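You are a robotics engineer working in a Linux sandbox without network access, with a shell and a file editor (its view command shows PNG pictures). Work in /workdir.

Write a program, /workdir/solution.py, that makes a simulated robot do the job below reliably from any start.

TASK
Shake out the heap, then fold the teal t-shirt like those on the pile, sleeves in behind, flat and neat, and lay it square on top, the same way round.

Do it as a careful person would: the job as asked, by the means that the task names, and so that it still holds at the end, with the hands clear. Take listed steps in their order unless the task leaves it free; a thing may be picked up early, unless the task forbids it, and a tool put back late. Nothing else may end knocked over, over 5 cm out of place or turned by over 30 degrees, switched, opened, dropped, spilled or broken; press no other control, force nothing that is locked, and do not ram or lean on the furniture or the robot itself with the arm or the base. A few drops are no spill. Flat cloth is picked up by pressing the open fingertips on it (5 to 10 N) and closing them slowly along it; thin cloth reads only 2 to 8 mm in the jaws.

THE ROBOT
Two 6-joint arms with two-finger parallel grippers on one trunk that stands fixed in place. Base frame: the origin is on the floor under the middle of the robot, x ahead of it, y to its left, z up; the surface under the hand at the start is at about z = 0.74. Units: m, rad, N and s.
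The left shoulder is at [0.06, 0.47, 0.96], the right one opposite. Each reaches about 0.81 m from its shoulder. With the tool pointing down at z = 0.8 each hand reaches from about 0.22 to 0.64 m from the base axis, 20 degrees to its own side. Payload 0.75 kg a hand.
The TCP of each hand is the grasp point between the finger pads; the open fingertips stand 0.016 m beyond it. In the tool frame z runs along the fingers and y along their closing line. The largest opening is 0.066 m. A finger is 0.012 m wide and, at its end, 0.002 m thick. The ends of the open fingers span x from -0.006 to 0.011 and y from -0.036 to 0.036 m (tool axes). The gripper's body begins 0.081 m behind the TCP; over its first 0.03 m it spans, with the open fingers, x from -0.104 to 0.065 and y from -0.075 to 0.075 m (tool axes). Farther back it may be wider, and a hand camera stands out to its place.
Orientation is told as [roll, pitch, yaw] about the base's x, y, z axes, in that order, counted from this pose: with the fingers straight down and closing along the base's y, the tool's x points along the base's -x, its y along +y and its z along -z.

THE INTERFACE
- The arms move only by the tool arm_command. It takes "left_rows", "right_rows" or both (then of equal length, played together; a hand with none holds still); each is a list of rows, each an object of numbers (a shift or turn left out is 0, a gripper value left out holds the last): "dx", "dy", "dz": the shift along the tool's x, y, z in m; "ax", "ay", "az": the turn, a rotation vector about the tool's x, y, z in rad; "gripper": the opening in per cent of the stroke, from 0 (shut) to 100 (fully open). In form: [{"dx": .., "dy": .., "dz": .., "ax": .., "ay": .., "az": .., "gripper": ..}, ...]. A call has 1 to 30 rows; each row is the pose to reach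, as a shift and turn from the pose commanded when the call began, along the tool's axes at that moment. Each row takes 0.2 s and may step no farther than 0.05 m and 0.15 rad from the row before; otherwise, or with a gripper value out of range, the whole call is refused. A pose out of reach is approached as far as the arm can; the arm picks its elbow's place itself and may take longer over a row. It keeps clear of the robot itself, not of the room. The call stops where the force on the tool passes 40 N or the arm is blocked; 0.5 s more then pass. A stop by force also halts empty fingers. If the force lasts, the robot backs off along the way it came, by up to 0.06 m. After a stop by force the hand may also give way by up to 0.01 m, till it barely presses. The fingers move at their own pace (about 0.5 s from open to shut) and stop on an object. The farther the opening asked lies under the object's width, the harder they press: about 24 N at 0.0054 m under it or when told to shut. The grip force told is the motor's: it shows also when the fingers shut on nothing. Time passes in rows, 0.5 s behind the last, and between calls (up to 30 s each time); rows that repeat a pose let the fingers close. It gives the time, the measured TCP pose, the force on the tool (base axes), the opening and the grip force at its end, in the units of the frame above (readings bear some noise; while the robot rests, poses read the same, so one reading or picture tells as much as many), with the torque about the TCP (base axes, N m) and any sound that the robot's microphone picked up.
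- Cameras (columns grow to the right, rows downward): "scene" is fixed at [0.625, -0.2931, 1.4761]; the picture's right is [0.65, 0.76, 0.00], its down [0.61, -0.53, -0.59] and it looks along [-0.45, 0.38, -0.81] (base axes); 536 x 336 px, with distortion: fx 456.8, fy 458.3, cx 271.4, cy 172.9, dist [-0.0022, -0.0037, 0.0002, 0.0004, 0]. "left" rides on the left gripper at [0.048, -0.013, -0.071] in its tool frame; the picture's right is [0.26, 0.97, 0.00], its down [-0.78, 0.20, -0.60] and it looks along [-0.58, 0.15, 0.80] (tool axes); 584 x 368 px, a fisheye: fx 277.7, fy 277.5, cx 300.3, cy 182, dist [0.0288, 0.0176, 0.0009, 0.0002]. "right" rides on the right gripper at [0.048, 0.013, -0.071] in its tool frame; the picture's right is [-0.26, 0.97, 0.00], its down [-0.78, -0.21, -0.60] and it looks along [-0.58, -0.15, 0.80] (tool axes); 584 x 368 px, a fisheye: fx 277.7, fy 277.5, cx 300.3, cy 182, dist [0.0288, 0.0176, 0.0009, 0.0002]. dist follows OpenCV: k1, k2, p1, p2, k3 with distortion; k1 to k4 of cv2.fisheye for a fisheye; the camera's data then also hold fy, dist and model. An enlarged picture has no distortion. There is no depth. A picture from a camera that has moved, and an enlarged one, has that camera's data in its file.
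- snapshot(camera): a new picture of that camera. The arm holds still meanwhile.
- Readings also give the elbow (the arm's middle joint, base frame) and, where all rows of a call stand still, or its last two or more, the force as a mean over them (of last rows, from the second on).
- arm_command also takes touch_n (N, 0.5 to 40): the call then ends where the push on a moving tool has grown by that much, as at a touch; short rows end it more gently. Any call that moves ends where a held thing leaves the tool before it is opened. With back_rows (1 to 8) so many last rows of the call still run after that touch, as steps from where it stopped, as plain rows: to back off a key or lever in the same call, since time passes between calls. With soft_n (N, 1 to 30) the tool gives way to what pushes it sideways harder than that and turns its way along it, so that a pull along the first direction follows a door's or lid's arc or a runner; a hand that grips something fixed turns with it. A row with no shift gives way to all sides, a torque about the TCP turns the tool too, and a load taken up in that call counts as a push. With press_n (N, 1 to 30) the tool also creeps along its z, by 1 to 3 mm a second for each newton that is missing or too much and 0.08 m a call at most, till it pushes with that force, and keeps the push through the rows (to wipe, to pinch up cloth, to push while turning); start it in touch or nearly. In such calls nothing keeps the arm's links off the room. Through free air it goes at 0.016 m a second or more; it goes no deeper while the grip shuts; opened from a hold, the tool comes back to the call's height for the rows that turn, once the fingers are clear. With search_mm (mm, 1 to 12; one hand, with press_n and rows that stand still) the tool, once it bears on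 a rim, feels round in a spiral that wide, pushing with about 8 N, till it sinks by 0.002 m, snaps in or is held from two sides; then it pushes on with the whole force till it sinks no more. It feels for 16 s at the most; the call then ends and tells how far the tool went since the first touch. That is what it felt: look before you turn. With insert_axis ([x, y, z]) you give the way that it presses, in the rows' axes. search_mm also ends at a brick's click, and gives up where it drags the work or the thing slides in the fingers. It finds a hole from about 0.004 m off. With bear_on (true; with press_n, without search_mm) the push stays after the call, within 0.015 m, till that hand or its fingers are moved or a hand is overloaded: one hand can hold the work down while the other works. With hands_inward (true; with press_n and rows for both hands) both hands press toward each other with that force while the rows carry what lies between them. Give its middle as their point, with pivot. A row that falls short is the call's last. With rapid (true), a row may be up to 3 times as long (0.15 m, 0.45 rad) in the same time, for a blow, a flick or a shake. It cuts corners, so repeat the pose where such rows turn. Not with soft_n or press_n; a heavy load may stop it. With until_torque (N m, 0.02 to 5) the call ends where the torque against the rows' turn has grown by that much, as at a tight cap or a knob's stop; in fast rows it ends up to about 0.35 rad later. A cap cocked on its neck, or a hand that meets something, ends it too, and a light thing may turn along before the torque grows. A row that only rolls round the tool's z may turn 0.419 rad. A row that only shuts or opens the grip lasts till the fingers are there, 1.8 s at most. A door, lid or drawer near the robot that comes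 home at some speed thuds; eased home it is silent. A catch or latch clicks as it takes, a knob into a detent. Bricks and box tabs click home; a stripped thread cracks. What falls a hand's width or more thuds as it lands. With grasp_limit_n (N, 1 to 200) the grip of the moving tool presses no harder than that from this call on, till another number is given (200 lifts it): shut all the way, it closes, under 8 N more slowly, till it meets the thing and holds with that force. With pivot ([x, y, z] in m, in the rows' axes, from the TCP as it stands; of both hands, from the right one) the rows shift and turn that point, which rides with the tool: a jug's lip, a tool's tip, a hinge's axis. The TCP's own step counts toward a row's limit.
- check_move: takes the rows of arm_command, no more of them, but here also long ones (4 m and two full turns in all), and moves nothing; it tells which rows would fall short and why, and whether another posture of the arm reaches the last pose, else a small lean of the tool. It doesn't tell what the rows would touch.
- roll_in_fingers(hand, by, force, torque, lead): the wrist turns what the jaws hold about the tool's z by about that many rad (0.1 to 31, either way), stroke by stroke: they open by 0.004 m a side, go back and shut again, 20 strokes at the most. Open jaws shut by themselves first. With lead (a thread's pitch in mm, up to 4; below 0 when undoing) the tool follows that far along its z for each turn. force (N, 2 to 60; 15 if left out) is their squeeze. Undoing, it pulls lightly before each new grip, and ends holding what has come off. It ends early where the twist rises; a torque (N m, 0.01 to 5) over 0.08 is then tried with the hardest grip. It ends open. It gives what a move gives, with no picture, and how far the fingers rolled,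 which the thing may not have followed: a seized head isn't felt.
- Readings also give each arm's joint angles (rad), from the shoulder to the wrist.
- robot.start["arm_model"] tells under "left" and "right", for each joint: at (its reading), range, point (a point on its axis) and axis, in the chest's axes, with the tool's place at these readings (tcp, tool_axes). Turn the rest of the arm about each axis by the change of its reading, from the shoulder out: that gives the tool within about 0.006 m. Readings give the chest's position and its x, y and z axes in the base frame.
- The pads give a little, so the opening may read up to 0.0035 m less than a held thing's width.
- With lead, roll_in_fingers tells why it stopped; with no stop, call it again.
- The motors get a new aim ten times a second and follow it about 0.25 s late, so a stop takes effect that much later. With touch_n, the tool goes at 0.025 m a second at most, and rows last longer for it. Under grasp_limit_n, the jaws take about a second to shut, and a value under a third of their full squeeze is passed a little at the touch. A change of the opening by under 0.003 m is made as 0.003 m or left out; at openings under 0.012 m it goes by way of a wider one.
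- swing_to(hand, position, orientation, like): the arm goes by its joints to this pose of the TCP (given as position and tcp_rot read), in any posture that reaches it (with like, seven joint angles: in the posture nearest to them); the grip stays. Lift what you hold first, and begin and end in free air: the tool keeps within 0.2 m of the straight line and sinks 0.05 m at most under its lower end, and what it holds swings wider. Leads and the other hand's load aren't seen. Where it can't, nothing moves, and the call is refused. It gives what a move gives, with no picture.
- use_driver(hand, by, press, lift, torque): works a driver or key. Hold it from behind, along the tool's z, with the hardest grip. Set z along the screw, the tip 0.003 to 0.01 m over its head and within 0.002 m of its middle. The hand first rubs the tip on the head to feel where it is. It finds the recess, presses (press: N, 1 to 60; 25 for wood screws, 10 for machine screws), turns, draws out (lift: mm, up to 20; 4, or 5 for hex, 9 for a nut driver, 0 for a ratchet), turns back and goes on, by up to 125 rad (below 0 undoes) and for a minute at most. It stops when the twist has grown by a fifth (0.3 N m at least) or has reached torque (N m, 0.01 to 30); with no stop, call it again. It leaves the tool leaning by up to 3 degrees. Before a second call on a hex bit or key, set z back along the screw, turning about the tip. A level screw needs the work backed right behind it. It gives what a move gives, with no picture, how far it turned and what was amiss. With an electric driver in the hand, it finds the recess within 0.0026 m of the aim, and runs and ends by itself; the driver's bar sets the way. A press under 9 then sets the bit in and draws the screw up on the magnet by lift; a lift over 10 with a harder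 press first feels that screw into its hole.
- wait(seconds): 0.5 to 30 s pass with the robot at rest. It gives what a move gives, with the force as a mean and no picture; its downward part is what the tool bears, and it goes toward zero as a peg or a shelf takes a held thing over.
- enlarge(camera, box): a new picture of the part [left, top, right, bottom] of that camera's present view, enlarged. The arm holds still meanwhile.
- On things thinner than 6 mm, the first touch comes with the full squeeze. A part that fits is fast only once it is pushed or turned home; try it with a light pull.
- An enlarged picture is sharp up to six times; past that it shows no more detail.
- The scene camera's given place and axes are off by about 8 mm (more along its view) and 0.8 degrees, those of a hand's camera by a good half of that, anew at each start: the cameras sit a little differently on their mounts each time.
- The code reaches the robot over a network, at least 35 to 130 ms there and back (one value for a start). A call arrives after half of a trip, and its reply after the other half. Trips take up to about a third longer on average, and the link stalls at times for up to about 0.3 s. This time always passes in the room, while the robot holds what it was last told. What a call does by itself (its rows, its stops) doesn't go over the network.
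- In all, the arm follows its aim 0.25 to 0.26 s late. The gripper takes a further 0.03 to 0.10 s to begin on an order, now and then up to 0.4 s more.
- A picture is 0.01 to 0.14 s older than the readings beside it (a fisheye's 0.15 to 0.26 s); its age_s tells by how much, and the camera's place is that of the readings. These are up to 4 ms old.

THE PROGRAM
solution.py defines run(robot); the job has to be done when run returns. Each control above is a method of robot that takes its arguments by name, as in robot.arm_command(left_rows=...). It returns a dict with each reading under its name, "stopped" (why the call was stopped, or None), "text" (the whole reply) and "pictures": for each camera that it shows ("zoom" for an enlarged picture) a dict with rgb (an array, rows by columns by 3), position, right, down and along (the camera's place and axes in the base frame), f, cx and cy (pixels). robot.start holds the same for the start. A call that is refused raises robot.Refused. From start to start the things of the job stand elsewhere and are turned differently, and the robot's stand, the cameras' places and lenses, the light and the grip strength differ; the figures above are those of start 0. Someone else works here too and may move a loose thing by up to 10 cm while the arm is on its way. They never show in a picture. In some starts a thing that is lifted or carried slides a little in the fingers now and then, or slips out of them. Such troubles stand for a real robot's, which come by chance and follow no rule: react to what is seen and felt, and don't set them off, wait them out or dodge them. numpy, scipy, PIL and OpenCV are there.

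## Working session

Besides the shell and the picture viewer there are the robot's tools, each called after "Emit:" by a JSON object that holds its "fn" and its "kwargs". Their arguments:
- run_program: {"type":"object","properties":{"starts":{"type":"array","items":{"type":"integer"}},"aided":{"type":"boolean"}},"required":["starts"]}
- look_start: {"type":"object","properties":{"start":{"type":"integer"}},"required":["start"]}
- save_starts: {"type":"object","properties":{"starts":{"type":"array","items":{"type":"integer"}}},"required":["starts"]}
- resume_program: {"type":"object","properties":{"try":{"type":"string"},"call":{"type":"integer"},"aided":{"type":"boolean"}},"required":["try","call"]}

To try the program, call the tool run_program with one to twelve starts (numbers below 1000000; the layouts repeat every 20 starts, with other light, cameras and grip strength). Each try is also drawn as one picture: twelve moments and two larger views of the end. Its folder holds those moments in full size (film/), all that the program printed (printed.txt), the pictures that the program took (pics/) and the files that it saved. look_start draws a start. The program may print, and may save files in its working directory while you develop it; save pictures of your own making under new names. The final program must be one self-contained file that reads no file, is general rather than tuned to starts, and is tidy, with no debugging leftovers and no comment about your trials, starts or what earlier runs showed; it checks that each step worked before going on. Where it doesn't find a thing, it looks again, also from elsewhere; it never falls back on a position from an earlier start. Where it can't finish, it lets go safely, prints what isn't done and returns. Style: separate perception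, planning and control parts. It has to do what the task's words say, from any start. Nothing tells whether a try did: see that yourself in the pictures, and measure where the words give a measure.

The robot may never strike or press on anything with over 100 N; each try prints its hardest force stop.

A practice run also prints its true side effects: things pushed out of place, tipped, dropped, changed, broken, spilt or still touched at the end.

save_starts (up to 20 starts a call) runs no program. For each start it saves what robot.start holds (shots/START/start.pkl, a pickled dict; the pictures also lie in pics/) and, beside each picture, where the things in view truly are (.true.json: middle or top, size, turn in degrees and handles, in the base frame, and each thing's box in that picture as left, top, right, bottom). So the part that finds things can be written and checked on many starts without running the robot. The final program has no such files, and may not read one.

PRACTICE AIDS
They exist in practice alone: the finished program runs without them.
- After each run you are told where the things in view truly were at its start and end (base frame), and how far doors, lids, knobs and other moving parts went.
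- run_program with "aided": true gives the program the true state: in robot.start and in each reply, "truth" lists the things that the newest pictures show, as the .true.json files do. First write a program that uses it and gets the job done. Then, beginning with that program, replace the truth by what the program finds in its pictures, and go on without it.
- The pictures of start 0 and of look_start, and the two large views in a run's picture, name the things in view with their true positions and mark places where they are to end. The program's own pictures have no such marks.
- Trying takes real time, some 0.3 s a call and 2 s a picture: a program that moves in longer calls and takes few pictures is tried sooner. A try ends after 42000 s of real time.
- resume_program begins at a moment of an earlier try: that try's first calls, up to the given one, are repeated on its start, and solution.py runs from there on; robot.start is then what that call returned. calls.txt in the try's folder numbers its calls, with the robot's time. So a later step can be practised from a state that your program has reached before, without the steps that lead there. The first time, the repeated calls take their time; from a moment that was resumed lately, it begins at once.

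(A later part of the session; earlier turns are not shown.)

```bash
cd /workdir && cat src/50_job.py src/40_control.py
```

```text
# ======================================================================================
# The job
# ======================================================================================

class Job:
    ATTEMPTS = 8
    SLACK = 0.005  # how much of the tolerance the first attempt keeps in hand for the way onto the pile

    def __init__(self, robot):
        self.body = Body(robot)
        self.eyes, self.hands = Eyes(self.body), Hands(self.body)
        self.carried = False  # whether the shirt may lie on the pile
        self.forget()

    def forget(self):
        self.held = []  # where the hands last let the shirt go
        self.hangs = 0  # how often in a row it hung from one hand
        self.lays = []  # the holds of the two-handed lays tried since then
        self.last = None  # the lay that left the shirt as it lies
        self.pulls = 0  # how often its sleeves were drawn out since that lay

    def hang(self, cloth):
        points, hangs = plan_hang(cloth, self.held, self.eyes.pile), self.hangs
        self.forget()
        if not points:
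            raise Trouble("the shirt is out of reach")
        self.hands.take_tip(points, cloth.centre)
        self.held, self.hangs = [self.hands.hang_out()], hangs + 1

    def lay(self, lay, cloth):
        self.lays.append(lay.hold)
        self.hands.take(lay, cloth.centre)
        self.held, self.hangs, self.last, self.pulls = [], 0, None, 0
        self.hands.lay_out(lay)
        self.held, self.last = lay.left_at(), lay

    def open_further(self, shirt):
        """One more lay or shake, as the way the shirt lies allows."""
        lay = None
        if (self.hangs or self.lays) and len(self.lays) < 12:
            lay = plan_lay(shirt, self.eyes.pile, self.last, self.lays[-2:-1] == self.lays[-1:])
            if lay is None and self.hangs >= 2 and len(self.held) == 1:
                lay = plan_diagonal(shirt.cloth, self.held[0], self.eyes.pile)
        if lay and all(lay.grips.values()):
            self.lay(lay, shirt.cloth)
        else:
            self.hang(shirt.cloth)

    def draw_out_sleeves(self, shirt, sides):
        """Frees the sleeves that lie tucked under, then draws both cuffs apart."""
        self.pulls += 1
        cloth = shirt.cloth
        for side in sides:
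            self.hands.roll(plan_trail(cloth, follow_side(cloth, shirt.flat, side), side, self.eyes.pile), cloth.centre)
            cloth = self.eyes.look(0.006)[1]
        self.hands.pull([plan_pull(cloth, shirt.flat, side, self.eyes.pile) for side in SIDES], cloth.centre)

    def lies_smooth(self, shirt):
        if not (self.last and self.last.hold == "hem"):
            return False
        if self.pulls:
            return shirt.is_smooth(edges=0.7, shoulders=0.5)
        return shirt.is_smooth(edges=0.85 if self.lays.count("hem") < 3 else 0.7)

    def spread(self):
        """Shakes the shirt out and lays it face down, collar to the robot, sleeves out; gives the look at it."""
        for _ in range(40):
            shirt = Shirt(*self.eyes.look(), self.last and self.last.collar)
            tucked = [side for side in SIDES if shirt.sleeve_out(side) < (0.8 if self.pulls < 2 else 0.6)]
            with self.hands.or_let_go():
                if not self.lies_smooth(shirt) or (tucked and self.pulls >= 3):
                    self.open_further(shirt)
                elif tucked:
                    self.draw_out_sleeves(shirt, tucked)
                else:
                    return shirt
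        raise Trouble("the shirt does not lie flat")

    def fold_sides(self, shirt):
        """Folds the flanks and then the sleeves onto the back; gives the strip that this leaves."""
        cloth, frame = shirt.cloth, shirt.flat
        for side in SIDES:
            self.hands.roll(plan_flank(cloth, frame, side, self.eyes.pile), cloth.centre)
        for side in SIDES:
            cloth = self.eyes.look(0.008)[1]
            if side == SIDES[0]:
                frame = follow_collar(cloth, frame)
            self.hands.roll(plan_sleeve(cloth, frame, side, self.eyes.pile), cloth.centre)
        cloth = self.eyes.look(0.008)[1]
        return cloth, Strip(cloth, frame)

    def fold_in_half(self, cloth, strip):
        self.hands.halve(Halving(cloth, strip), cloth.centre)
        packet = self.eyes.look_at_packet(-strip.axes[0])
        for height in (0.027, 0.021):
            if not packet.is_smooth(-0.003):
                with self.hands.or_let_go():
                    self.hands.sweep(*plan_sweep(packet, height))
                packet = self.eyes.look_at_packet(-strip.axes[0])
        return packet

    def push(self, push):
        self.hands.push(push)
        self.eyes.presume(push.moved)

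    def bring_pile_in_reach(self, packet):
        """Slides the pile to where both hands reach it; gives the last look at the folded shirt."""
        short = np.zeros(2)  # by how much the pushes so far fell short
        for _ in range(7):
            push = plan_push(packet, self.eyes.pile)
            if push is None:
                return packet
            push.length += np.clip(short @ unit(push.shift), 0.0, 0.025)
            self.push(push)
            packet = self.eyes.look_at_packet(packet.axes[0])
            short += push.moved.origin - self.eyes.pile.origin
        raise Trouble("the pile is out of reach")

    def put_pile_back(self):
        """Slides the pile, with what lies on it, to where it was found; gives the last look at its top."""
        top = self.eyes.look_at_pile()
        for _ in range(4):
            pile, before = self.eyes.pile, top
            push = plan_push_back(pile, self.eyes.home)
            if push is None:
                break
            self.push(push)
            top = self.eyes.look_at_pile()
            if max(abs(top.length - before.length), abs(top.width - before.width)) < 0.03:
                self.eyes.presume(pile.placed(top.world(before.local(pile.origin)), top.angle - before.angle))
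        return top

    def clamp(self, packet):
        for farther in (0.0, 0.013, 0.023):
            carry = Carry(packet, self.eyes.pile, farther)
            with contextlib.suppress(Trouble):
                if self.hands.clamp(carry):
                    return carry
            self.hands.unclamp()
            packet = self.eyes.look_at_packet(packet.axes[0])
        raise Trouble("the folded shirt could not be taken up")

    def stack(self, packet):
        """Lays the folded shirt on the pile; gives the look at it there."""
        carry = self.clamp(self.bring_pile_in_reach(packet))
        self.carried = True
        self.hands.carry(carry)
        self.hands.pat(plan_pats(self.eyes.pile))
        return self.put_pile_back()

    def unstack(self):
        """Takes the shirt off the pile if it got there."""
        for distance in (0.07, 0.04, 0.0):
            self.carried = self.carried and not self.eyes.sees_shirt_beside_pile(distance)
            if not self.carried:
                return
            with self.hands.or_let_go():
                self.hands.take_off(self.eyes.look_at_pile())
        raise Trouble("the shirt could not be taken off the pile")

    def attempt(self, slack, last):
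        """Folds the shirt and, if it is neat or this is the last attempt, stacks it; gives what is amiss."""
        self.unstack()
        self.forget()
        packet = self.fold_in_half(*self.fold_sides(self.spread()))
        faults = packet.faults(self.eyes.pile, slack)
        if faults and not last:
            return faults
        return self.stack(packet).faults(self.eyes.pile, (slack + self.SLACK) / 2, stacked=True)

    def pile_is_astray(self):
        return bool(self.eyes.pile) and np.linalg.norm(self.eyes.pile.origin - self.eyes.home.origin) > 0.04

    def recover(self):
        self.hands.let_go()
        if self.pile_is_astray():
            with self.hands.or_let_go():
                self.put_pile_back()

    def do(self):
        """Does the job, from the start again where it turns out badly; gives what is amiss in the end."""
        if not (self.eyes.calibrate() or self.eyes.calibrate()):
            raise Trouble("the cameras could not be calibrated")
        for count in range(self.ATTEMPTS):
            try:
                faults = self.attempt(self.SLACK * min(count / 4, 1), count == self.ATTEMPTS - 1)
            except Trouble as trouble:
                faults = [str(trouble)]
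                self.recover()
            if not faults:
                break
        return faults + ["the pile is not back in its place"] if self.pile_is_astray() else faults


def run(robot):
    job = Job(robot)
    try:
        faults = job.do()
    except Trouble as trouble:
        job.hands.let_go()
        faults = [str(trouble)]
    if faults:
        print(f"Not done: folding the shirt neatly onto the pile ({'; '.join(faults)}).")
    else:
        print("The shirt lies folded on the pile.")


# ======================================================================================
# Control
# ======================================================================================

FRICTION_LAG = np.array([0.0034, 0.0107, 0.0075, 0.002, 0.001, 0.006])
SHOULDER_END = 1.218  # the upper arm sinks no farther
STROKE = 0.066


class Arm:
    """What is known of one arm: its calibration, its readings and its last command."""

    def __init__(self, hand):
        self.hand = hand
        self.linkage = LINKAGE[hand]
        self.offsets = np.zeros(6)  # true joint angles less the readings
        self.mount = np.zeros(6)  # turn and shift of the camera on its mount
        self.lag = np.zeros(6)  # how far the joints trail their aim
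        self.joints = self.width = self.force = None
        self.command = None  # the commanded pose, in the terms of the readings
        self.sure = False  # whether the command is known rather than guessed
        self.goal = None  # the true pose that the command stands for

    def read(self, reply):
        self.joints = np.array(reply[self.hand + "_joint angles"])[Linkage.JOINTS]
        self.width = reply[self.hand + "_width"]
        self.force = np.array(reply[self.hand + "_wrist_force"])

    def pose(self):
        return self.linkage.forward(self.joints + self.offsets)

    def tip(self):
        return self.pose()[0]

    def is_astray(self):
        """Whether the open hand stands in free air, and yet off its goal."""
        tip = self.tip()
        return self.width > 0.02 and tip[2] > TABLE_Z + 0.06 and np.linalg.norm((tip - self.goal[0])[:2]) > 0.02

    def guess_command(self):
        self.command = self.linkage.forward(self.joints - self.linkage.sag(self.joints) + self.lag)
        self.goal = self.pose()

    def commands_for(self, poses):
        """Commands that take the true fingertips through the poses, allowing for sag and friction."""
        previous, commands = self.linkage.inverse(*self.goal), []
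        for pose in poses:
            q = self.linkage.inverse(*pose)
            self.lag = np.clip(self.lag + q - previous, -FRICTION_LAG, FRICTION_LAG)
            previous = q
            aim = q - self.offsets - self.linkage.sag(q) + self.lag
            aim[1] = min(aim[1], SHOULDER_END)
            commands.append(self.linkage.forward(aim))
        return commands


def step_between(a, b):
    """Shift of the TCP and turn from the pose a to the pose b, along the axes of a."""
    shift = b[0] - a[0] - TIP * (b[1][:, 2] - a[1][:, 2])
    return a[1].T @ shift, rot_vector(a[1].T @ b[1])


def row_between(a, b):
    return dict(zip(("dx", "dy", "dz", "ax", "ay", "az"), map(float, np.concatenate(step_between(a, b)))))


def pose_between(a, b, share):
    return a[0] + share * (b[0] - a[0]), a[1] @ rot_about(share * step_between(a, b)[1])


def sample_paths(arms, paths, speed, turn_rate):
    """Poses, one a row, that lead the fingertips of the hands through their waypoints in step.

    A waypoint is (fingertip position, tool axes); axes of None keep those before.
    """
    fine = {}
    for hand, waypoints in paths.items():
        tip, axes = arms[hand].goal
        fine[hand] = [(tip, axes)]
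        for next_tip, next_axes in waypoints:
            next_axes = axes if next_axes is None else next_axes
            turn = rot_vector(axes.T @ next_axes)
            for share in np.linspace(0, 1, 13 if len(waypoints) < 6 else 5)[1:]:
                fine[hand].append(LINKAGE[hand].ease(tip + share * (next_tip - tip), axes @ rot_about(turn * share)))
            tip, axes = np.asarray(next_tip, float), next_axes
    cost = np.max([[max(np.linalg.norm(b[0] - a[0]) / speed,
                        np.linalg.norm(rot_vector(a[1].T @ b[1])) / turn_rate)
                    for a, b in zip(poses, poses[1:])] for poses in fine.values()], axis=0)
    clock = np.append(0, np.cumsum(cost + 1e-9))
    count = max(1, int(np.ceil(clock[-1] / 0.2)))
    places = np.interp(np.arange(1, count + 1) / count * clock[-1], clock, np.arange(len(clock)))
    spans = np.minimum(places.astype(int), len(clock) - 2)
    return {hand: [pose_between(poses[i], poses[i + 1], place - i) for i, place in zip(spans, places)]
            for hand, poses in fine.items()}


class Body:
    """Moves the hands in true base coordinates."""

    def __init__(self, robot):
        self.robot = robot
        self.arms = {hand: Arm(hand) for hand in HANDS}
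        self.read(robot.start)
        for arm in self.arms.values():
            arm.guess_command()

    def read(self, reply):
        for arm in self.arms.values():
            arm.read(reply)

    def send(self, rows, **options):
        """Plays rows; tells whether they were stopped, and whether one fell short."""
        try:
            reply = self.robot.arm_command(**{hand + "_rows": r for hand, r in rows.items()}, **options)
        except self.robot.Refused as refusal:
            raise Trouble("a move was refused") from refusal
        self.read(reply)
        stopped, short = bool(reply["stopped"]), "as far as the arm can" in reply["text"]
        whole = not (stopped or short)
        for hand in HANDS if stopped else rows:
            arm = self.arms[hand]
            if not (whole and arm.sure) or (arm.is_astray() and "rapid" not in options):
                arm.guess_command()
                arm.sure = whole and arm.tip()[2] > TABLE_Z + 0.015
        return stopped, short

    def play(self, poses, opening=None, rapid=False):
        """Takes the hands through the poses, one a row, and passes over a few that are just out of reach."""
        for _ in range(4):
            if self.play_rows(poses, opening, rapid):
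                return
            gaps = sum(np.linalg.norm([tip - self.arms[hand].tip() for tip, _ in path], axis=1)
                       for hand, path in poses.items())
            poses = {hand: path[np.argmin(gaps) + 1:] for hand, path in poses.items()}
            if gaps.min() > 0.05:
                break
        raise Trouble("an arm does not reach where it is to go")

    def play_rows(self, poses, opening, rapid):
        """Turns the poses into rows, splitting a step that is too long; tells whether all were reached."""
        waiting = {hand: self.arms[hand].commands_for(path) for hand, path in poses.items()}
        longest = np.array([0.049, 0.147]) * (3 if rapid else 1)
        while any(waiting.values()):
            rows = {hand: [] for hand in poses}
            origins = {hand: self.arms[hand].command for hand in poses}
            for _ in range(30):
                if not any(waiting.values()):
                    break
                parts = int(np.ceil(1e-6 + max(
                    np.max(np.linalg.norm(step_between(self.arms[hand].command, queue[0]), axis=1) / longest)
                    for hand, queue in waiting.items())))
                for hand, queue in waiting.items():
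                    arm = self.arms[hand]
                    arm.command = queue.pop(0) if parts == 1 else pose_between(arm.command, queue[0], 1 / parts)
                    rows[hand].append(row_between(origins[hand], arm.command))
            for hand in poses:
                self.arms[hand].goal = poses[hand][-1]
                if opening and hand in opening:
                    rows[hand][0]["gripper"] = 100 * opening[hand] / STROKE
            stopped, short = self.send(rows, **({"rapid": True} if rapid else {}))
            if stopped:
                raise Trouble("an arm was stopped on its way")
            if short:
                return False
        return True

    def move(self, paths, speed=0.2, opening=None, rest=0):
        """Leads the fingertips through waypoints, both hands in step, and rests for some rows."""
        rapid = speed > 0.22
        poses = sample_paths(self.arms, paths, speed, 1.9 if rapid else 0.64)
        self.play({hand: path + [path[-1]] * rest for hand, path in poses.items()}, opening, rapid)

    def travel(self, goals, opening=None, rest=0):
        """Brisk move of empty hands, each by its joints to one pose, never lower than its ends."""
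        paths = {}
        for hand, (tip, axes) in goals.items():
            linkage, start = LINKAGE[hand], self.arms[hand].goal
            ends = linkage.inverse(*start), linkage.inverse(*linkage.ease(tip, axes))
            paths[hand] = [linkage.forward(q) for q in np.linspace(*ends, 9)[1:]]
            for point, _ in paths[hand]:
                point[2] = max(point[2], min(tip[2], start[0][2]))
        self.move(paths, 0.5, opening, rest)

    def grip(self, hands, width, **options):
        self.send({hand: [{"gripper": 100 * width / STROKE}] for hand in hands}, **options)

    def play_gripping(self, poses, widths):
        """Takes the hands through a few close poses, one a row, each with its own opening."""
        rows = {}
        for hand, path in poses.items():
            arm = self.arms[hand]
            path = [arm.linkage.ease(*pose) for pose in path]
            commands = arm.commands_for(path)
            rows[hand] = [dict(row_between(arm.command, command), gripper=100 * width / STROKE)
                          for command, width in zip(commands, widths)]
            arm.command, arm.goal = commands[-1], path[-1]
        self.send(rows)

    def bend_elbows(self):
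        """Swings back an arm whose elbow has passed through the straight."""
        for hand, arm in self.arms.items():
            if arm.joints[2] < 0.35:
                tip, axes = parked(hand)
                with contextlib.suppress(self.robot.Refused):
                    self.read(self.robot.swing_to(
                        hand=hand, position=(tip + TIP * UP).tolist(), orientation=[0.0, 0.0, 0.0],
                        like=np.insert(arm.linkage.inverse(tip, axes), 2, 0.0).tolist()))
                arm.sure = False
                arm.guess_command()

    def picture(self, hand, box=None):
        """A view from the hand's camera, of the part in the box if that can be enlarged."""
        arm, picture = self.arms[hand], None
        if box:
            with contextlib.suppress(self.robot.Refused):
                picture = self.robot.enlarge(camera=hand, box=box)["pictures"]["zoom"]
        view = View(hand, arm.joints, picture or self.robot.snapshot(camera=hand)["pictures"][hand])
        view.place(arm.offsets, arm.mount)
        return view
```

```bash
cd /workdir && cat src/45_hands.py; head -30 runs/062_start159/calls.txt; ls runs/062_start159/pics | head -50; cat runs/062_start159/pics/003_left.json
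```

```text
class Eyes:
    """Takes the pictures and keeps track of the pile."""

    POSTURES = np.array([
        [0.70, 0.32, 0.86, 0.10, 1.87, 0.66], [0.23, -0.34, 1.33, 0.37, 1.85, 1.88],
        [0.72, 0.50, 1.16, -0.44, 1.21, 2.50], [0.48, 0.62, 1.00, 0.69, 1.43, -0.11],
        [0.95, 0.30, 1.50, -0.46, 0.90, -0.78], [0.57, 0.27, 1.32, 0.00, 1.30, -2.31],
        [0.34, -0.09, 1.80, -0.38, 0.92, -2.00], [0.10, 0.00, 1.40, 0.00, 1.60, -0.60]])
    OVERLOOK = {"left": np.array([0.475, -0.158, 0.866, 0.736, 1.536, 2.192]),
                "right": np.array([0.672, -0.209, 0.859, 0.451, 1.609, 2.305])}

    def __init__(self, body):
        self.body, self.clear = body, {}
        self.pile = self.home = None  # the pile as it lies, and as it is to be left
        self.presumed = False  # whether it was pushed since it was last seen

    def calibrate(self):
        """Finds how the arms and their cameras truly stand, from views of the table; tells if that worked."""
        body, views = self.body, []
        body.travel({hand: parked(hand) for hand in HANDS})
        for hand in HANDS:
            own = []
            for joints in [self.OVERLOOK[hand], *self.POSTURES]:
                body.travel({hand: LINKAGE[hand].forward(joints)}, rest=3)
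                own.append(body.picture(hand))
            body.travel({hand: parked(hand)})
            self.clear[hand] = clear_of_fingers(own)
            for view in own:
                view.clear = self.clear[hand]
            views += own
        errors, agreeing = calibrate(views)
        for hand, arm in body.arms.items():
            arm.offsets, arm.mount = errors[hand]
            arm.goal = arm.pose()
        return agreeing > 0.6

    def overlook(self, swing=0.0):
        """Both hands rise for a view of the whole table."""
        self.body.travel({hand: LINKAGE[hand].forward(self.OVERLOOK[hand] + [swing, 0, 0, 0, 0, 0]) for hand in HANDS},
                         {hand: STROKE for hand in HANDS}, rest=2)
        views = [self.body.picture(hand) for hand in HANDS]
        for view in views:
            view.clear = self.clear[view.hand]
        return views

    def close_up(self, views, outline, height, pile=None):
        """Enlarged views of what lies within the outline, and the cloth that they show."""
        low, high = outline.min(0) - 0.025, outline.max(0) + 0.025
        corners = np.array([above((x, y), height) for x in (low[0], high[0]) for y in (low[1], high[1])])
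        enlarged = [self.body.picture(view.hand, view.box_around(corners)) for view in views]
        for close, wide in zip(enlarged, views):
            close.share_clear(wide)
        return enlarged, find_cloth(enlarged, Grid((low[0], high[0]), (low[1], high[1]), 0.001), height, pile)

    def presume(self, pile):
        self.pile, self.presumed = pile, True

    def track_pile(self, views):
        """Finds the pile; it belongs where it is first seen, or where someone else puts it."""
        if pile := find_pile(views, self.pile):
            if self.pile is None or (np.linalg.norm(pile.origin - self.pile.origin) > 0.05 and not self.presumed):
                self.home = pile
            self.pile, self.presumed = pile, False

    def look(self, height=0.004):
        """Close views of the shirt and the cloth in them; looks from elsewhere if it doesn't show."""
        for swing in (0.0, 0.25, -0.25):
            views = self.overlook(swing)
            self.track_pile(views)
            rough = self.pile and find_cloth(views, TABLE, height, self.pile)
            if rough:
                views, cloth = self.close_up(views, rough.outline, height, self.pile)
                if cloth:
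                    return views, cloth
        raise Trouble("the shirt or the pile is not to be seen")

    def sees_shirt_beside_pile(self, distance):
        cloth = find_cloth(self.overlook(), TABLE, 0.015, self.pile)
        return bool(cloth) and self.pile.clearance(cloth.centre) > distance

    def look_at_packet(self, collar_way):
        """The folded shirt as it lies on the table."""
        return Packet(*self.look(0.02), collar_way, 0.02)

    def look_at_pile(self):
        """The shirt as it lies on the pile."""
        height = self.pile.height + 0.022
        for swing in (0.0, 0.25, -0.25):
            views, cloth = self.close_up(self.overlook(swing), self.pile.corners(0.05), height)
            if cloth:
                return Packet(views, cloth, self.pile.axes[0], height)
        raise Trouble("the pile is not to be seen")


class Hands:
    """Handles cloth."""

    SQUEEZE, PRESS = 25, 8.0  # N
    OPENING = 0.033  # before a pinch
    EMPTY = 0.0007  # jaws that read less hold nothing
    THIN = 0.0052  # jaws that read less hold a single tip of the shirt
    LAYERS = 0.0043  # jaws that read more hold all layers of a folded side

    def __init__(self, body):
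        self.body = body

    def empty(self, hands):
        return [hand for hand in hands if self.body.arms[hand].width < self.EMPTY]

    def check_held(self, hands):
        if self.empty(hands):
            raise Trouble("the cloth is not in the fingers")

    def touch_down(self, grips, thickness):
        """Lowers the fingertips at their (point, axes) till each bears on the cloth with some newtons."""
        gives = {hand: LINKAGE[hand].give(point) for hand, (point, _) in grips.items()}
        heights = {hand: thickness - 5 * give for hand, give in gives.items()}
        for _ in range(4):
            self.body.move({hand: [(above(grips[hand][0], height), grips[hand][1])]
                            for hand, height in heights.items()}, 0.15)
            missing = {hand: self.PRESS - self.body.arms[hand].force[2] for hand in heights}
            heights = {hand: height - min(0.001 + missing[hand] * gives[hand], 0.009)
                       for hand, height in heights.items() if missing[hand] > 3.5}
            if not heights:
                return

    def pinch(self, grips, middle, thickness=0.003, opening=OPENING):
        """Presses the open fingertips on the cloth and shuts them slowly; a hand that misses tries again, wider."""
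        for wider in (0.0, 0.01, 0.017):
            self.body.travel({hand: (above(point, 0.055 + thickness), axes) for hand, (point, axes) in grips.items()},
                             {hand: opening + wider for hand in grips})
            self.touch_down(grips, thickness)
            self.body.grip(grips, 0.0, grasp_limit_n=self.SQUEEZE)
            grips = {hand: (grips[hand][0] + 0.008 * unit(middle - grips[hand][0]), grips[hand][1])
                     for hand in self.empty(grips)}
            if not grips:
                return
        raise Trouble("the cloth could not be pinched")

    def open_on_table(self, hands):
        """Undoes a pinch: the fingertips open along the table and smooth out the pleat."""
        poses = {hand: self.body.arms[hand].goal for hand in hands}
        self.body.play_gripping({hand: [(tip - 0.0011 * UP * (row % 2), axes) for row in range(1, 5)]
                                 for hand, (tip, axes) in poses.items()}, np.linspace(0.01, self.OPENING + 0.003, 4))
        self.body.move({hand: [(above(tip, 0.08), axes)] for hand, (tip, axes) in poses.items()})

    def set_down(self, grips):
        self.touch_down(grips, 0.002)
        self.open_on_table(grips)

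    def shake(self, hands, stroke, times):
        poses = {}
        for hand in hands:
            tip, axes = self.body.arms[hand].goal
            poses[hand] = [LINKAGE[hand].ease(tip - UP * drop, axes) for drop in [stroke, stroke, 0, 0] * times]
        self.body.play(poses, rapid=True)

    def stretch(self, most):
        """Draws the hands apart till the cloth between them is taut; gives their distance."""
        arms = self.body.arms
        apart = unit((arms["left"].goal[0] - arms["right"].goal[0]) * [1, 1, 0])
        self.body.play({hand: [(arm.goal[0] + 0.008 * OUTER[hand] * apart, arm.goal[1])] * 2
                        for hand, arm in arms.items()})
        self.body.send({hand: [row_between(arm.command, (arm.command[0] + OUTER[hand] * apart * way, arm.command[1]))
                               for way in np.linspace(0, most / 2, 5)[1:]] for hand, arm in arms.items()}, touch_n=4)
        for arm in arms.values():
            arm.guess_command()
        self.check_held(HANDS)
        return float(np.linalg.norm(arms["left"].tip() - arms["right"].tip()))

    def take_tip(self, points, middle):
        """The right hand pinches the first of the points where the cloth is thin, else the last."""
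        for point in points:
            self.pinch({"right": (point, pinch_pose("right", point, outward("right", point))[1])}, middle, 0.005)
            if self.body.arms["right"].width < self.THIN or point is points[-1]:
                return
            self.open_on_table(["right"])

    def hang_out(self):
        """The right hand lifts what it holds, shakes it and draws it out long; gives where it lets go."""
        def pose(x, y, height):
            return above((x, y), height), tool_axes(outward("right", (x, y)))

        start, end = self.body.arms["right"].goal[0][:2], np.array([0.42, -0.505])
        self.body.move({"right": [pose(*(start + [0.42, -0.1]) / 2, 0.3), pose(0.42, -0.1, 0.66)]}, 0.4)
        self.shake(["right"], 0.1, 2)
        self.check_held(["right"])
        self.body.move({"right": [pose(0.42, 0.0, 0.56), pose(0.42, -0.28, 0.23), pose(0.42, -0.5, 0.025)]}, 0.3)
        self.set_down({"right": (end, pose(*end, 0)[1])})
        return end

    def take(self, lay, middle):
        self.pinch({hand: (point, lay.grips[hand][1]) for hand, point in lay.points.items()}, middle)

    def lay_out(self, lay):
        """Both hands lift what they hold, stretch and shake it and lay it out."""
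        def follow(waypoints, speed, rest=0):
            self.body.move({hand: [poses[hand] for poses in waypoints] for hand in HANDS}, speed, rest=rest)

        lay.span = min(lay.span, 0.42 if lay.hold == "ends" else 0.23)
        follow(lay.lift(), 0.35, rest=1)
        lay.span = min(self.stretch(min(SPANS[lay.hold] - lay.span - 0.008, 0.1)) - 0.005, SPANS[lay.hold])
        self.shake(HANDS, 0.07, 1 if lay.hold == "hem" else 2)
        follow(lay.descent(), 0.3)
        self.check_held(HANDS)
        self.set_down(lay.landing())

    def lead(self, strokes, middle):
        self.pinch({stroke.hand: (stroke.start, stroke.axes[0]) for stroke in strokes}, middle)
        self.body.move({stroke.hand: stroke.over() for stroke in strokes}, 0.15, rest=1)
        self.check_held([stroke.hand for stroke in strokes])

    def pull(self, strokes, middle):
        self.lead(strokes, middle)
        self.set_down({stroke.hand: (stroke.end, stroke.axes[1]) for stroke in strokes})

    def roll(self, stroke, middle):
        hand = stroke.hand
        self.lead([stroke], middle)
        self.body.move({hand: stroke.off()}, 0.08, {hand: 0.025})
        self.body.travel({hand: (above((0.4, 0.3 * OUTER[hand]), 0.21), tool_axes(0.0))})

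    def halve(self, halving, middle):
        self.body.travel(halving.approach())
        self.pinch(halving.grips(), middle, 0.011, halving.OPENING)
        self.body.move(halving.up(), 0.15, rest=1)
        self.body.move(halving.over(), 0.15, rest=1)
        self.check_held(HANDS)
        self.body.move(halving.off(), 0.08, {hand: 0.025 for hand in HANDS})
        self.body.travel(halving.away())

    def sweep(self, hand, poses):
        self.body.travel({hand: poses[0]}, {hand: STROKE})
        self.body.move({hand: poses[1:-1]}, 0.1)
        self.body.move({hand: poses[-1:]})

    def clamp(self, carry):
        """Slides the lower fingers under the folded shirt's sides and shuts the jaws; tells if all layers are in."""
        wide, arms = carry.OPENING, self.body.arms
        self.body.travel({hand: carry.jaws(hand, 0.052, 0.07, wide) for hand in HANDS}, {hand: wide for hand in HANDS})
        beside = {hand: carry.jaws(hand, 0.052, 0.0, wide) for hand in HANDS}
        self.touch_down({hand: (tip[:2], axes) for hand, (tip, axes) in beside.items()}, 0.018)
        levels = {}  # where each lower finger only just bears on the table
        for hand, (tip, _) in beside.items():
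            relief = 0.55 * LINKAGE[hand].give(tip[:2]) * max(0.0, arms[hand].force[2] - 3.5)
            levels[hand] = arms[hand].goal[0][2] - tip[2] + relief
        self.body.move({hand: [carry.jaws(hand, short, levels[hand], wide) for short in (0.05, 0.018)]
                        for hand in HANDS}, 0.1)
        widths = [0.045, 0.036, 0.028, 0.02, 0.012, 0.0]
        self.body.play_gripping({hand: carry.closing(hand, levels[hand], widths) for hand in HANDS}, widths)
        if max(arm.width for arm in arms.values()) > 0.01:
            self.body.grip(HANDS, 0.0)
        return all(self.LAYERS < arm.width < 0.015 for arm in arms.values())

    def unclamp(self):
        self.body.move({hand: withdrawal(*arm.goal) for hand, arm in self.body.arms.items()}, 0.08,
                       {hand: 0.035 for hand in HANDS})

    def carry(self, carry):
        self.body.move(carry.lift(), 0.15)
        self.body.move(carry.across(), 0.15, rest=3)
        self.check_held(HANDS)
        self.body.move(carry.descent(), 0.1, rest=1)
        self.unclamp()

    def pat(self, pats):
        self.body.travel({"left": pats[0][0], "right": parked("right")}, {"left": 0.026})
        for (last, _), (over, pressing) in zip(pats[:1] + pats, pats):
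            self.body.move({"left": [last, over, pressing]})
        self.body.move({"left": [over]})

    def take_off(self, packet):
        """The left hand lifts the shirt straight off the pile and lets it down on the table."""
        grip = pinch_pose("left", packet.origin, outward("left", packet.origin))
        if grip is None:
            raise Trouble("the pile is out of reach")
        self.pinch({"left": (packet.origin, grip[1])}, packet.origin, packet.height)
        self.body.move({"left": [(above(packet.origin, 0.5), None)]}, 0.15)
        far, end = np.array([0.4, -0.16]), np.array([0.42, -0.03])
        axes = tool_axes(outward("left", end))
        self.body.move({"left": [(above(far, 0.42), axes), (above(far, 0.2), axes), (above(end, 0.06), axes)]})
        self.body.move({"left": [(above(end, height), axes) for height in (0.05, 0.2)]}, 0.1, {"left": STROKE})

    def push(self, push):
        """Pushes in short steps, with the fingertips kept just over the table."""
        hand, arm, level = push.hand, self.body.arms[push.hand], push.HEIGHT + 0.004
        self.body.travel({hand: push.pose(0.0, 0.14)}, {hand: STROKE})
        for start in (0.0, -0.015, -0.03):
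            self.body.move({hand: [push.pose(start, height) for height in (0.08, level)]}, 0.15)
            if arm.force[2] < self.PRESS:
                break
            self.body.move({hand: [push.pose(start, 0.08)]}, 0.15)
        else:
            raise Trouble("the fingers do not get down beside the pile")
        for run in np.linspace(start, push.length, 2 + int((push.length - start) / 0.03)):
            level -= np.clip(arm.tip()[2] - TABLE_Z - push.HEIGHT, -0.008, 0.012 * (arm.force[2] < self.PRESS))
            self.body.move({hand: [push.pose(run, level)]}, 0.07)
        self.body.move({hand: [push.pose(push.length - 0.02, 0.02), push.pose(push.length - 0.04, 0.14)]})

    @contextlib.contextmanager
    def or_let_go(self):
        """If the step within runs into trouble, the hands let go and the work goes on."""
        try:
            yield
        except Trouble:
            self.let_go()

    def let_go(self):
        """Lowers whatever is held to the table, opens the fingers and lifts them clear."""
        arms = self.body.arms
        for arm in arms.values():
            arm.guess_command()
        holding = [hand for hand, arm in arms.items()
                   if self.EMPTY < arm.width < 0.02 and arm.tip()[2] > TABLE_Z + 0.12]
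        if holding:
            middle = np.mean([arms[hand].tip() for hand in holding], 0)
            shift = above((0.45, -0.12), 0.1) - middle
            with contextlib.suppress(Trouble):
                for idle in set(HANDS) - set(holding):
                    self.body.grip([idle], STROKE)
                    self.body.travel({idle: parked(idle)})
                self.body.move({hand: [(arms[hand].tip() + shift, None)] for hand in holding})
        with contextlib.suppress(Trouble):
            self.body.grip(HANDS, 0.04)
            self.body.bend_elbows()
            self.body.move({hand: [(arm.tip() + 0.08 * UP, None)] for hand, arm in arms.items()})
1 1.6 s arm_command
2 3.8 s arm_command
3 3.9 s snapshot
4 6.0 s arm_command
5 6.1 s snapshot
6 8.3 s arm_command
7 8.4 s snapshot
8 10.4 s arm_command
9 10.5 s snapshot
10 13.1 s arm_command
11 13.2 s snapshot
12 15.4 s arm_command
13 15.5 s snapshot
14 17.3 s arm_command
15 17.4 s snapshot
16 19.0 s arm_command
17 19.1 s snapshot
18 21.3 s arm_command
19 21.4 s snapshot
20 22.4 s arm_command
21 24.6 s arm_command
22 24.7 s snapshot
23 26.9 s arm_command
24 27.0 s snapshot
25 29.2 s arm_command
26 29.2 s snapshot
27 31.2 s arm_command
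28 31.3 s snapshot
29 33.9 s arm_command
30 34.0 s snapshot
000_left.json
000_left.png
000_right.json
000_right.png
000_scene.json
000_scene.png
003_left.json
003_left.png
006_left.json
006_left.png
008_left.json
008_left.png
010_left.json
010_left.png
013_left.json
013_left.png
015_left.json
015_left.png
017_left.json
017_left.png
020_left.json
020_left.png
022_left.json
022_left.png
026_right.json
026_right.png
028_right.json
028_right.png
030_right.json
030_right.png
033_right.json
033_right.png
035_right.json
035_right.png
037_right.json
037_right.png
040_right.json
040_right.png
042_right.json
042_right.png
045_right.json
045_right.png
049_left.json
049_left.png
050_right.json
050_right.png
051_zoom.json
051_zoom.png
052_zoom.json
052_zoom.png
{"position": [0.2709, 0.2412, 1.4759], "right": [-0.9758, -0.1579, -0.1508], "down": [-0.0811, 0.9034, -0.4211], "along": [0.2027, -0.3988, -0.8944], "f": 277.7, "cx": 300.3, "cy": 182.0, "fy": 277.5, "dist": [0.0288, 0.0176, 0.0009, 0.0002], "model": "fisheye", "age_s": 0.167}
```

Emit:
{"fn": "save_starts", "kwargs": {"starts": [147,148,149,152,153,154,155,156,143,150,159,142]}}

```text
shots/147: start.pkl, pics/000_scene.true.json, pics/000_right.true.json, pics/000_left.true.json
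shots/148: start.pkl, pics/000_scene.true.json, pics/000_right.true.json, pics/000_left.true.json
shots/149: start.pkl, pics/000_scene.true.json, pics/000_right.true.json, pics/000_left.true.json
shots/152: start.pkl, pics/000_scene.true.json, pics/000_right.true.json, pics/000_left.true.json
shots/153: start.pkl, pics/000_scene.true.json, pics/000_right.true.json, pics/000_left.true.json
shots/154: start.pkl, pics/000_scene.true.json, pics/000_right.true.json, pics/000_left.true.json
shots/155: start.pkl, pics/000_scene.true.json, pics/000_right.true.json, pics/000_left.true.json
shots/156: start.pkl, pics/000_scene.true.json, pics/000_right.true.json, pics/000_left.true.json
shots/143: start.pkl, pics/000_scene.true.json, pics/000_right.true.json, pics/000_left.true.json
shots/150: start.pkl, pics/000_scene.true.json, pics/000_right.true.json, pics/000_left.true.json
shots/159: start.pkl, pics/000_scene.true.json, pics/000_right.true.json, pics/000_left.true.json
shots/142: start.pkl, pics/000_scene.true.json, pics/000_right.true.json, pics/000_left.true.json
```

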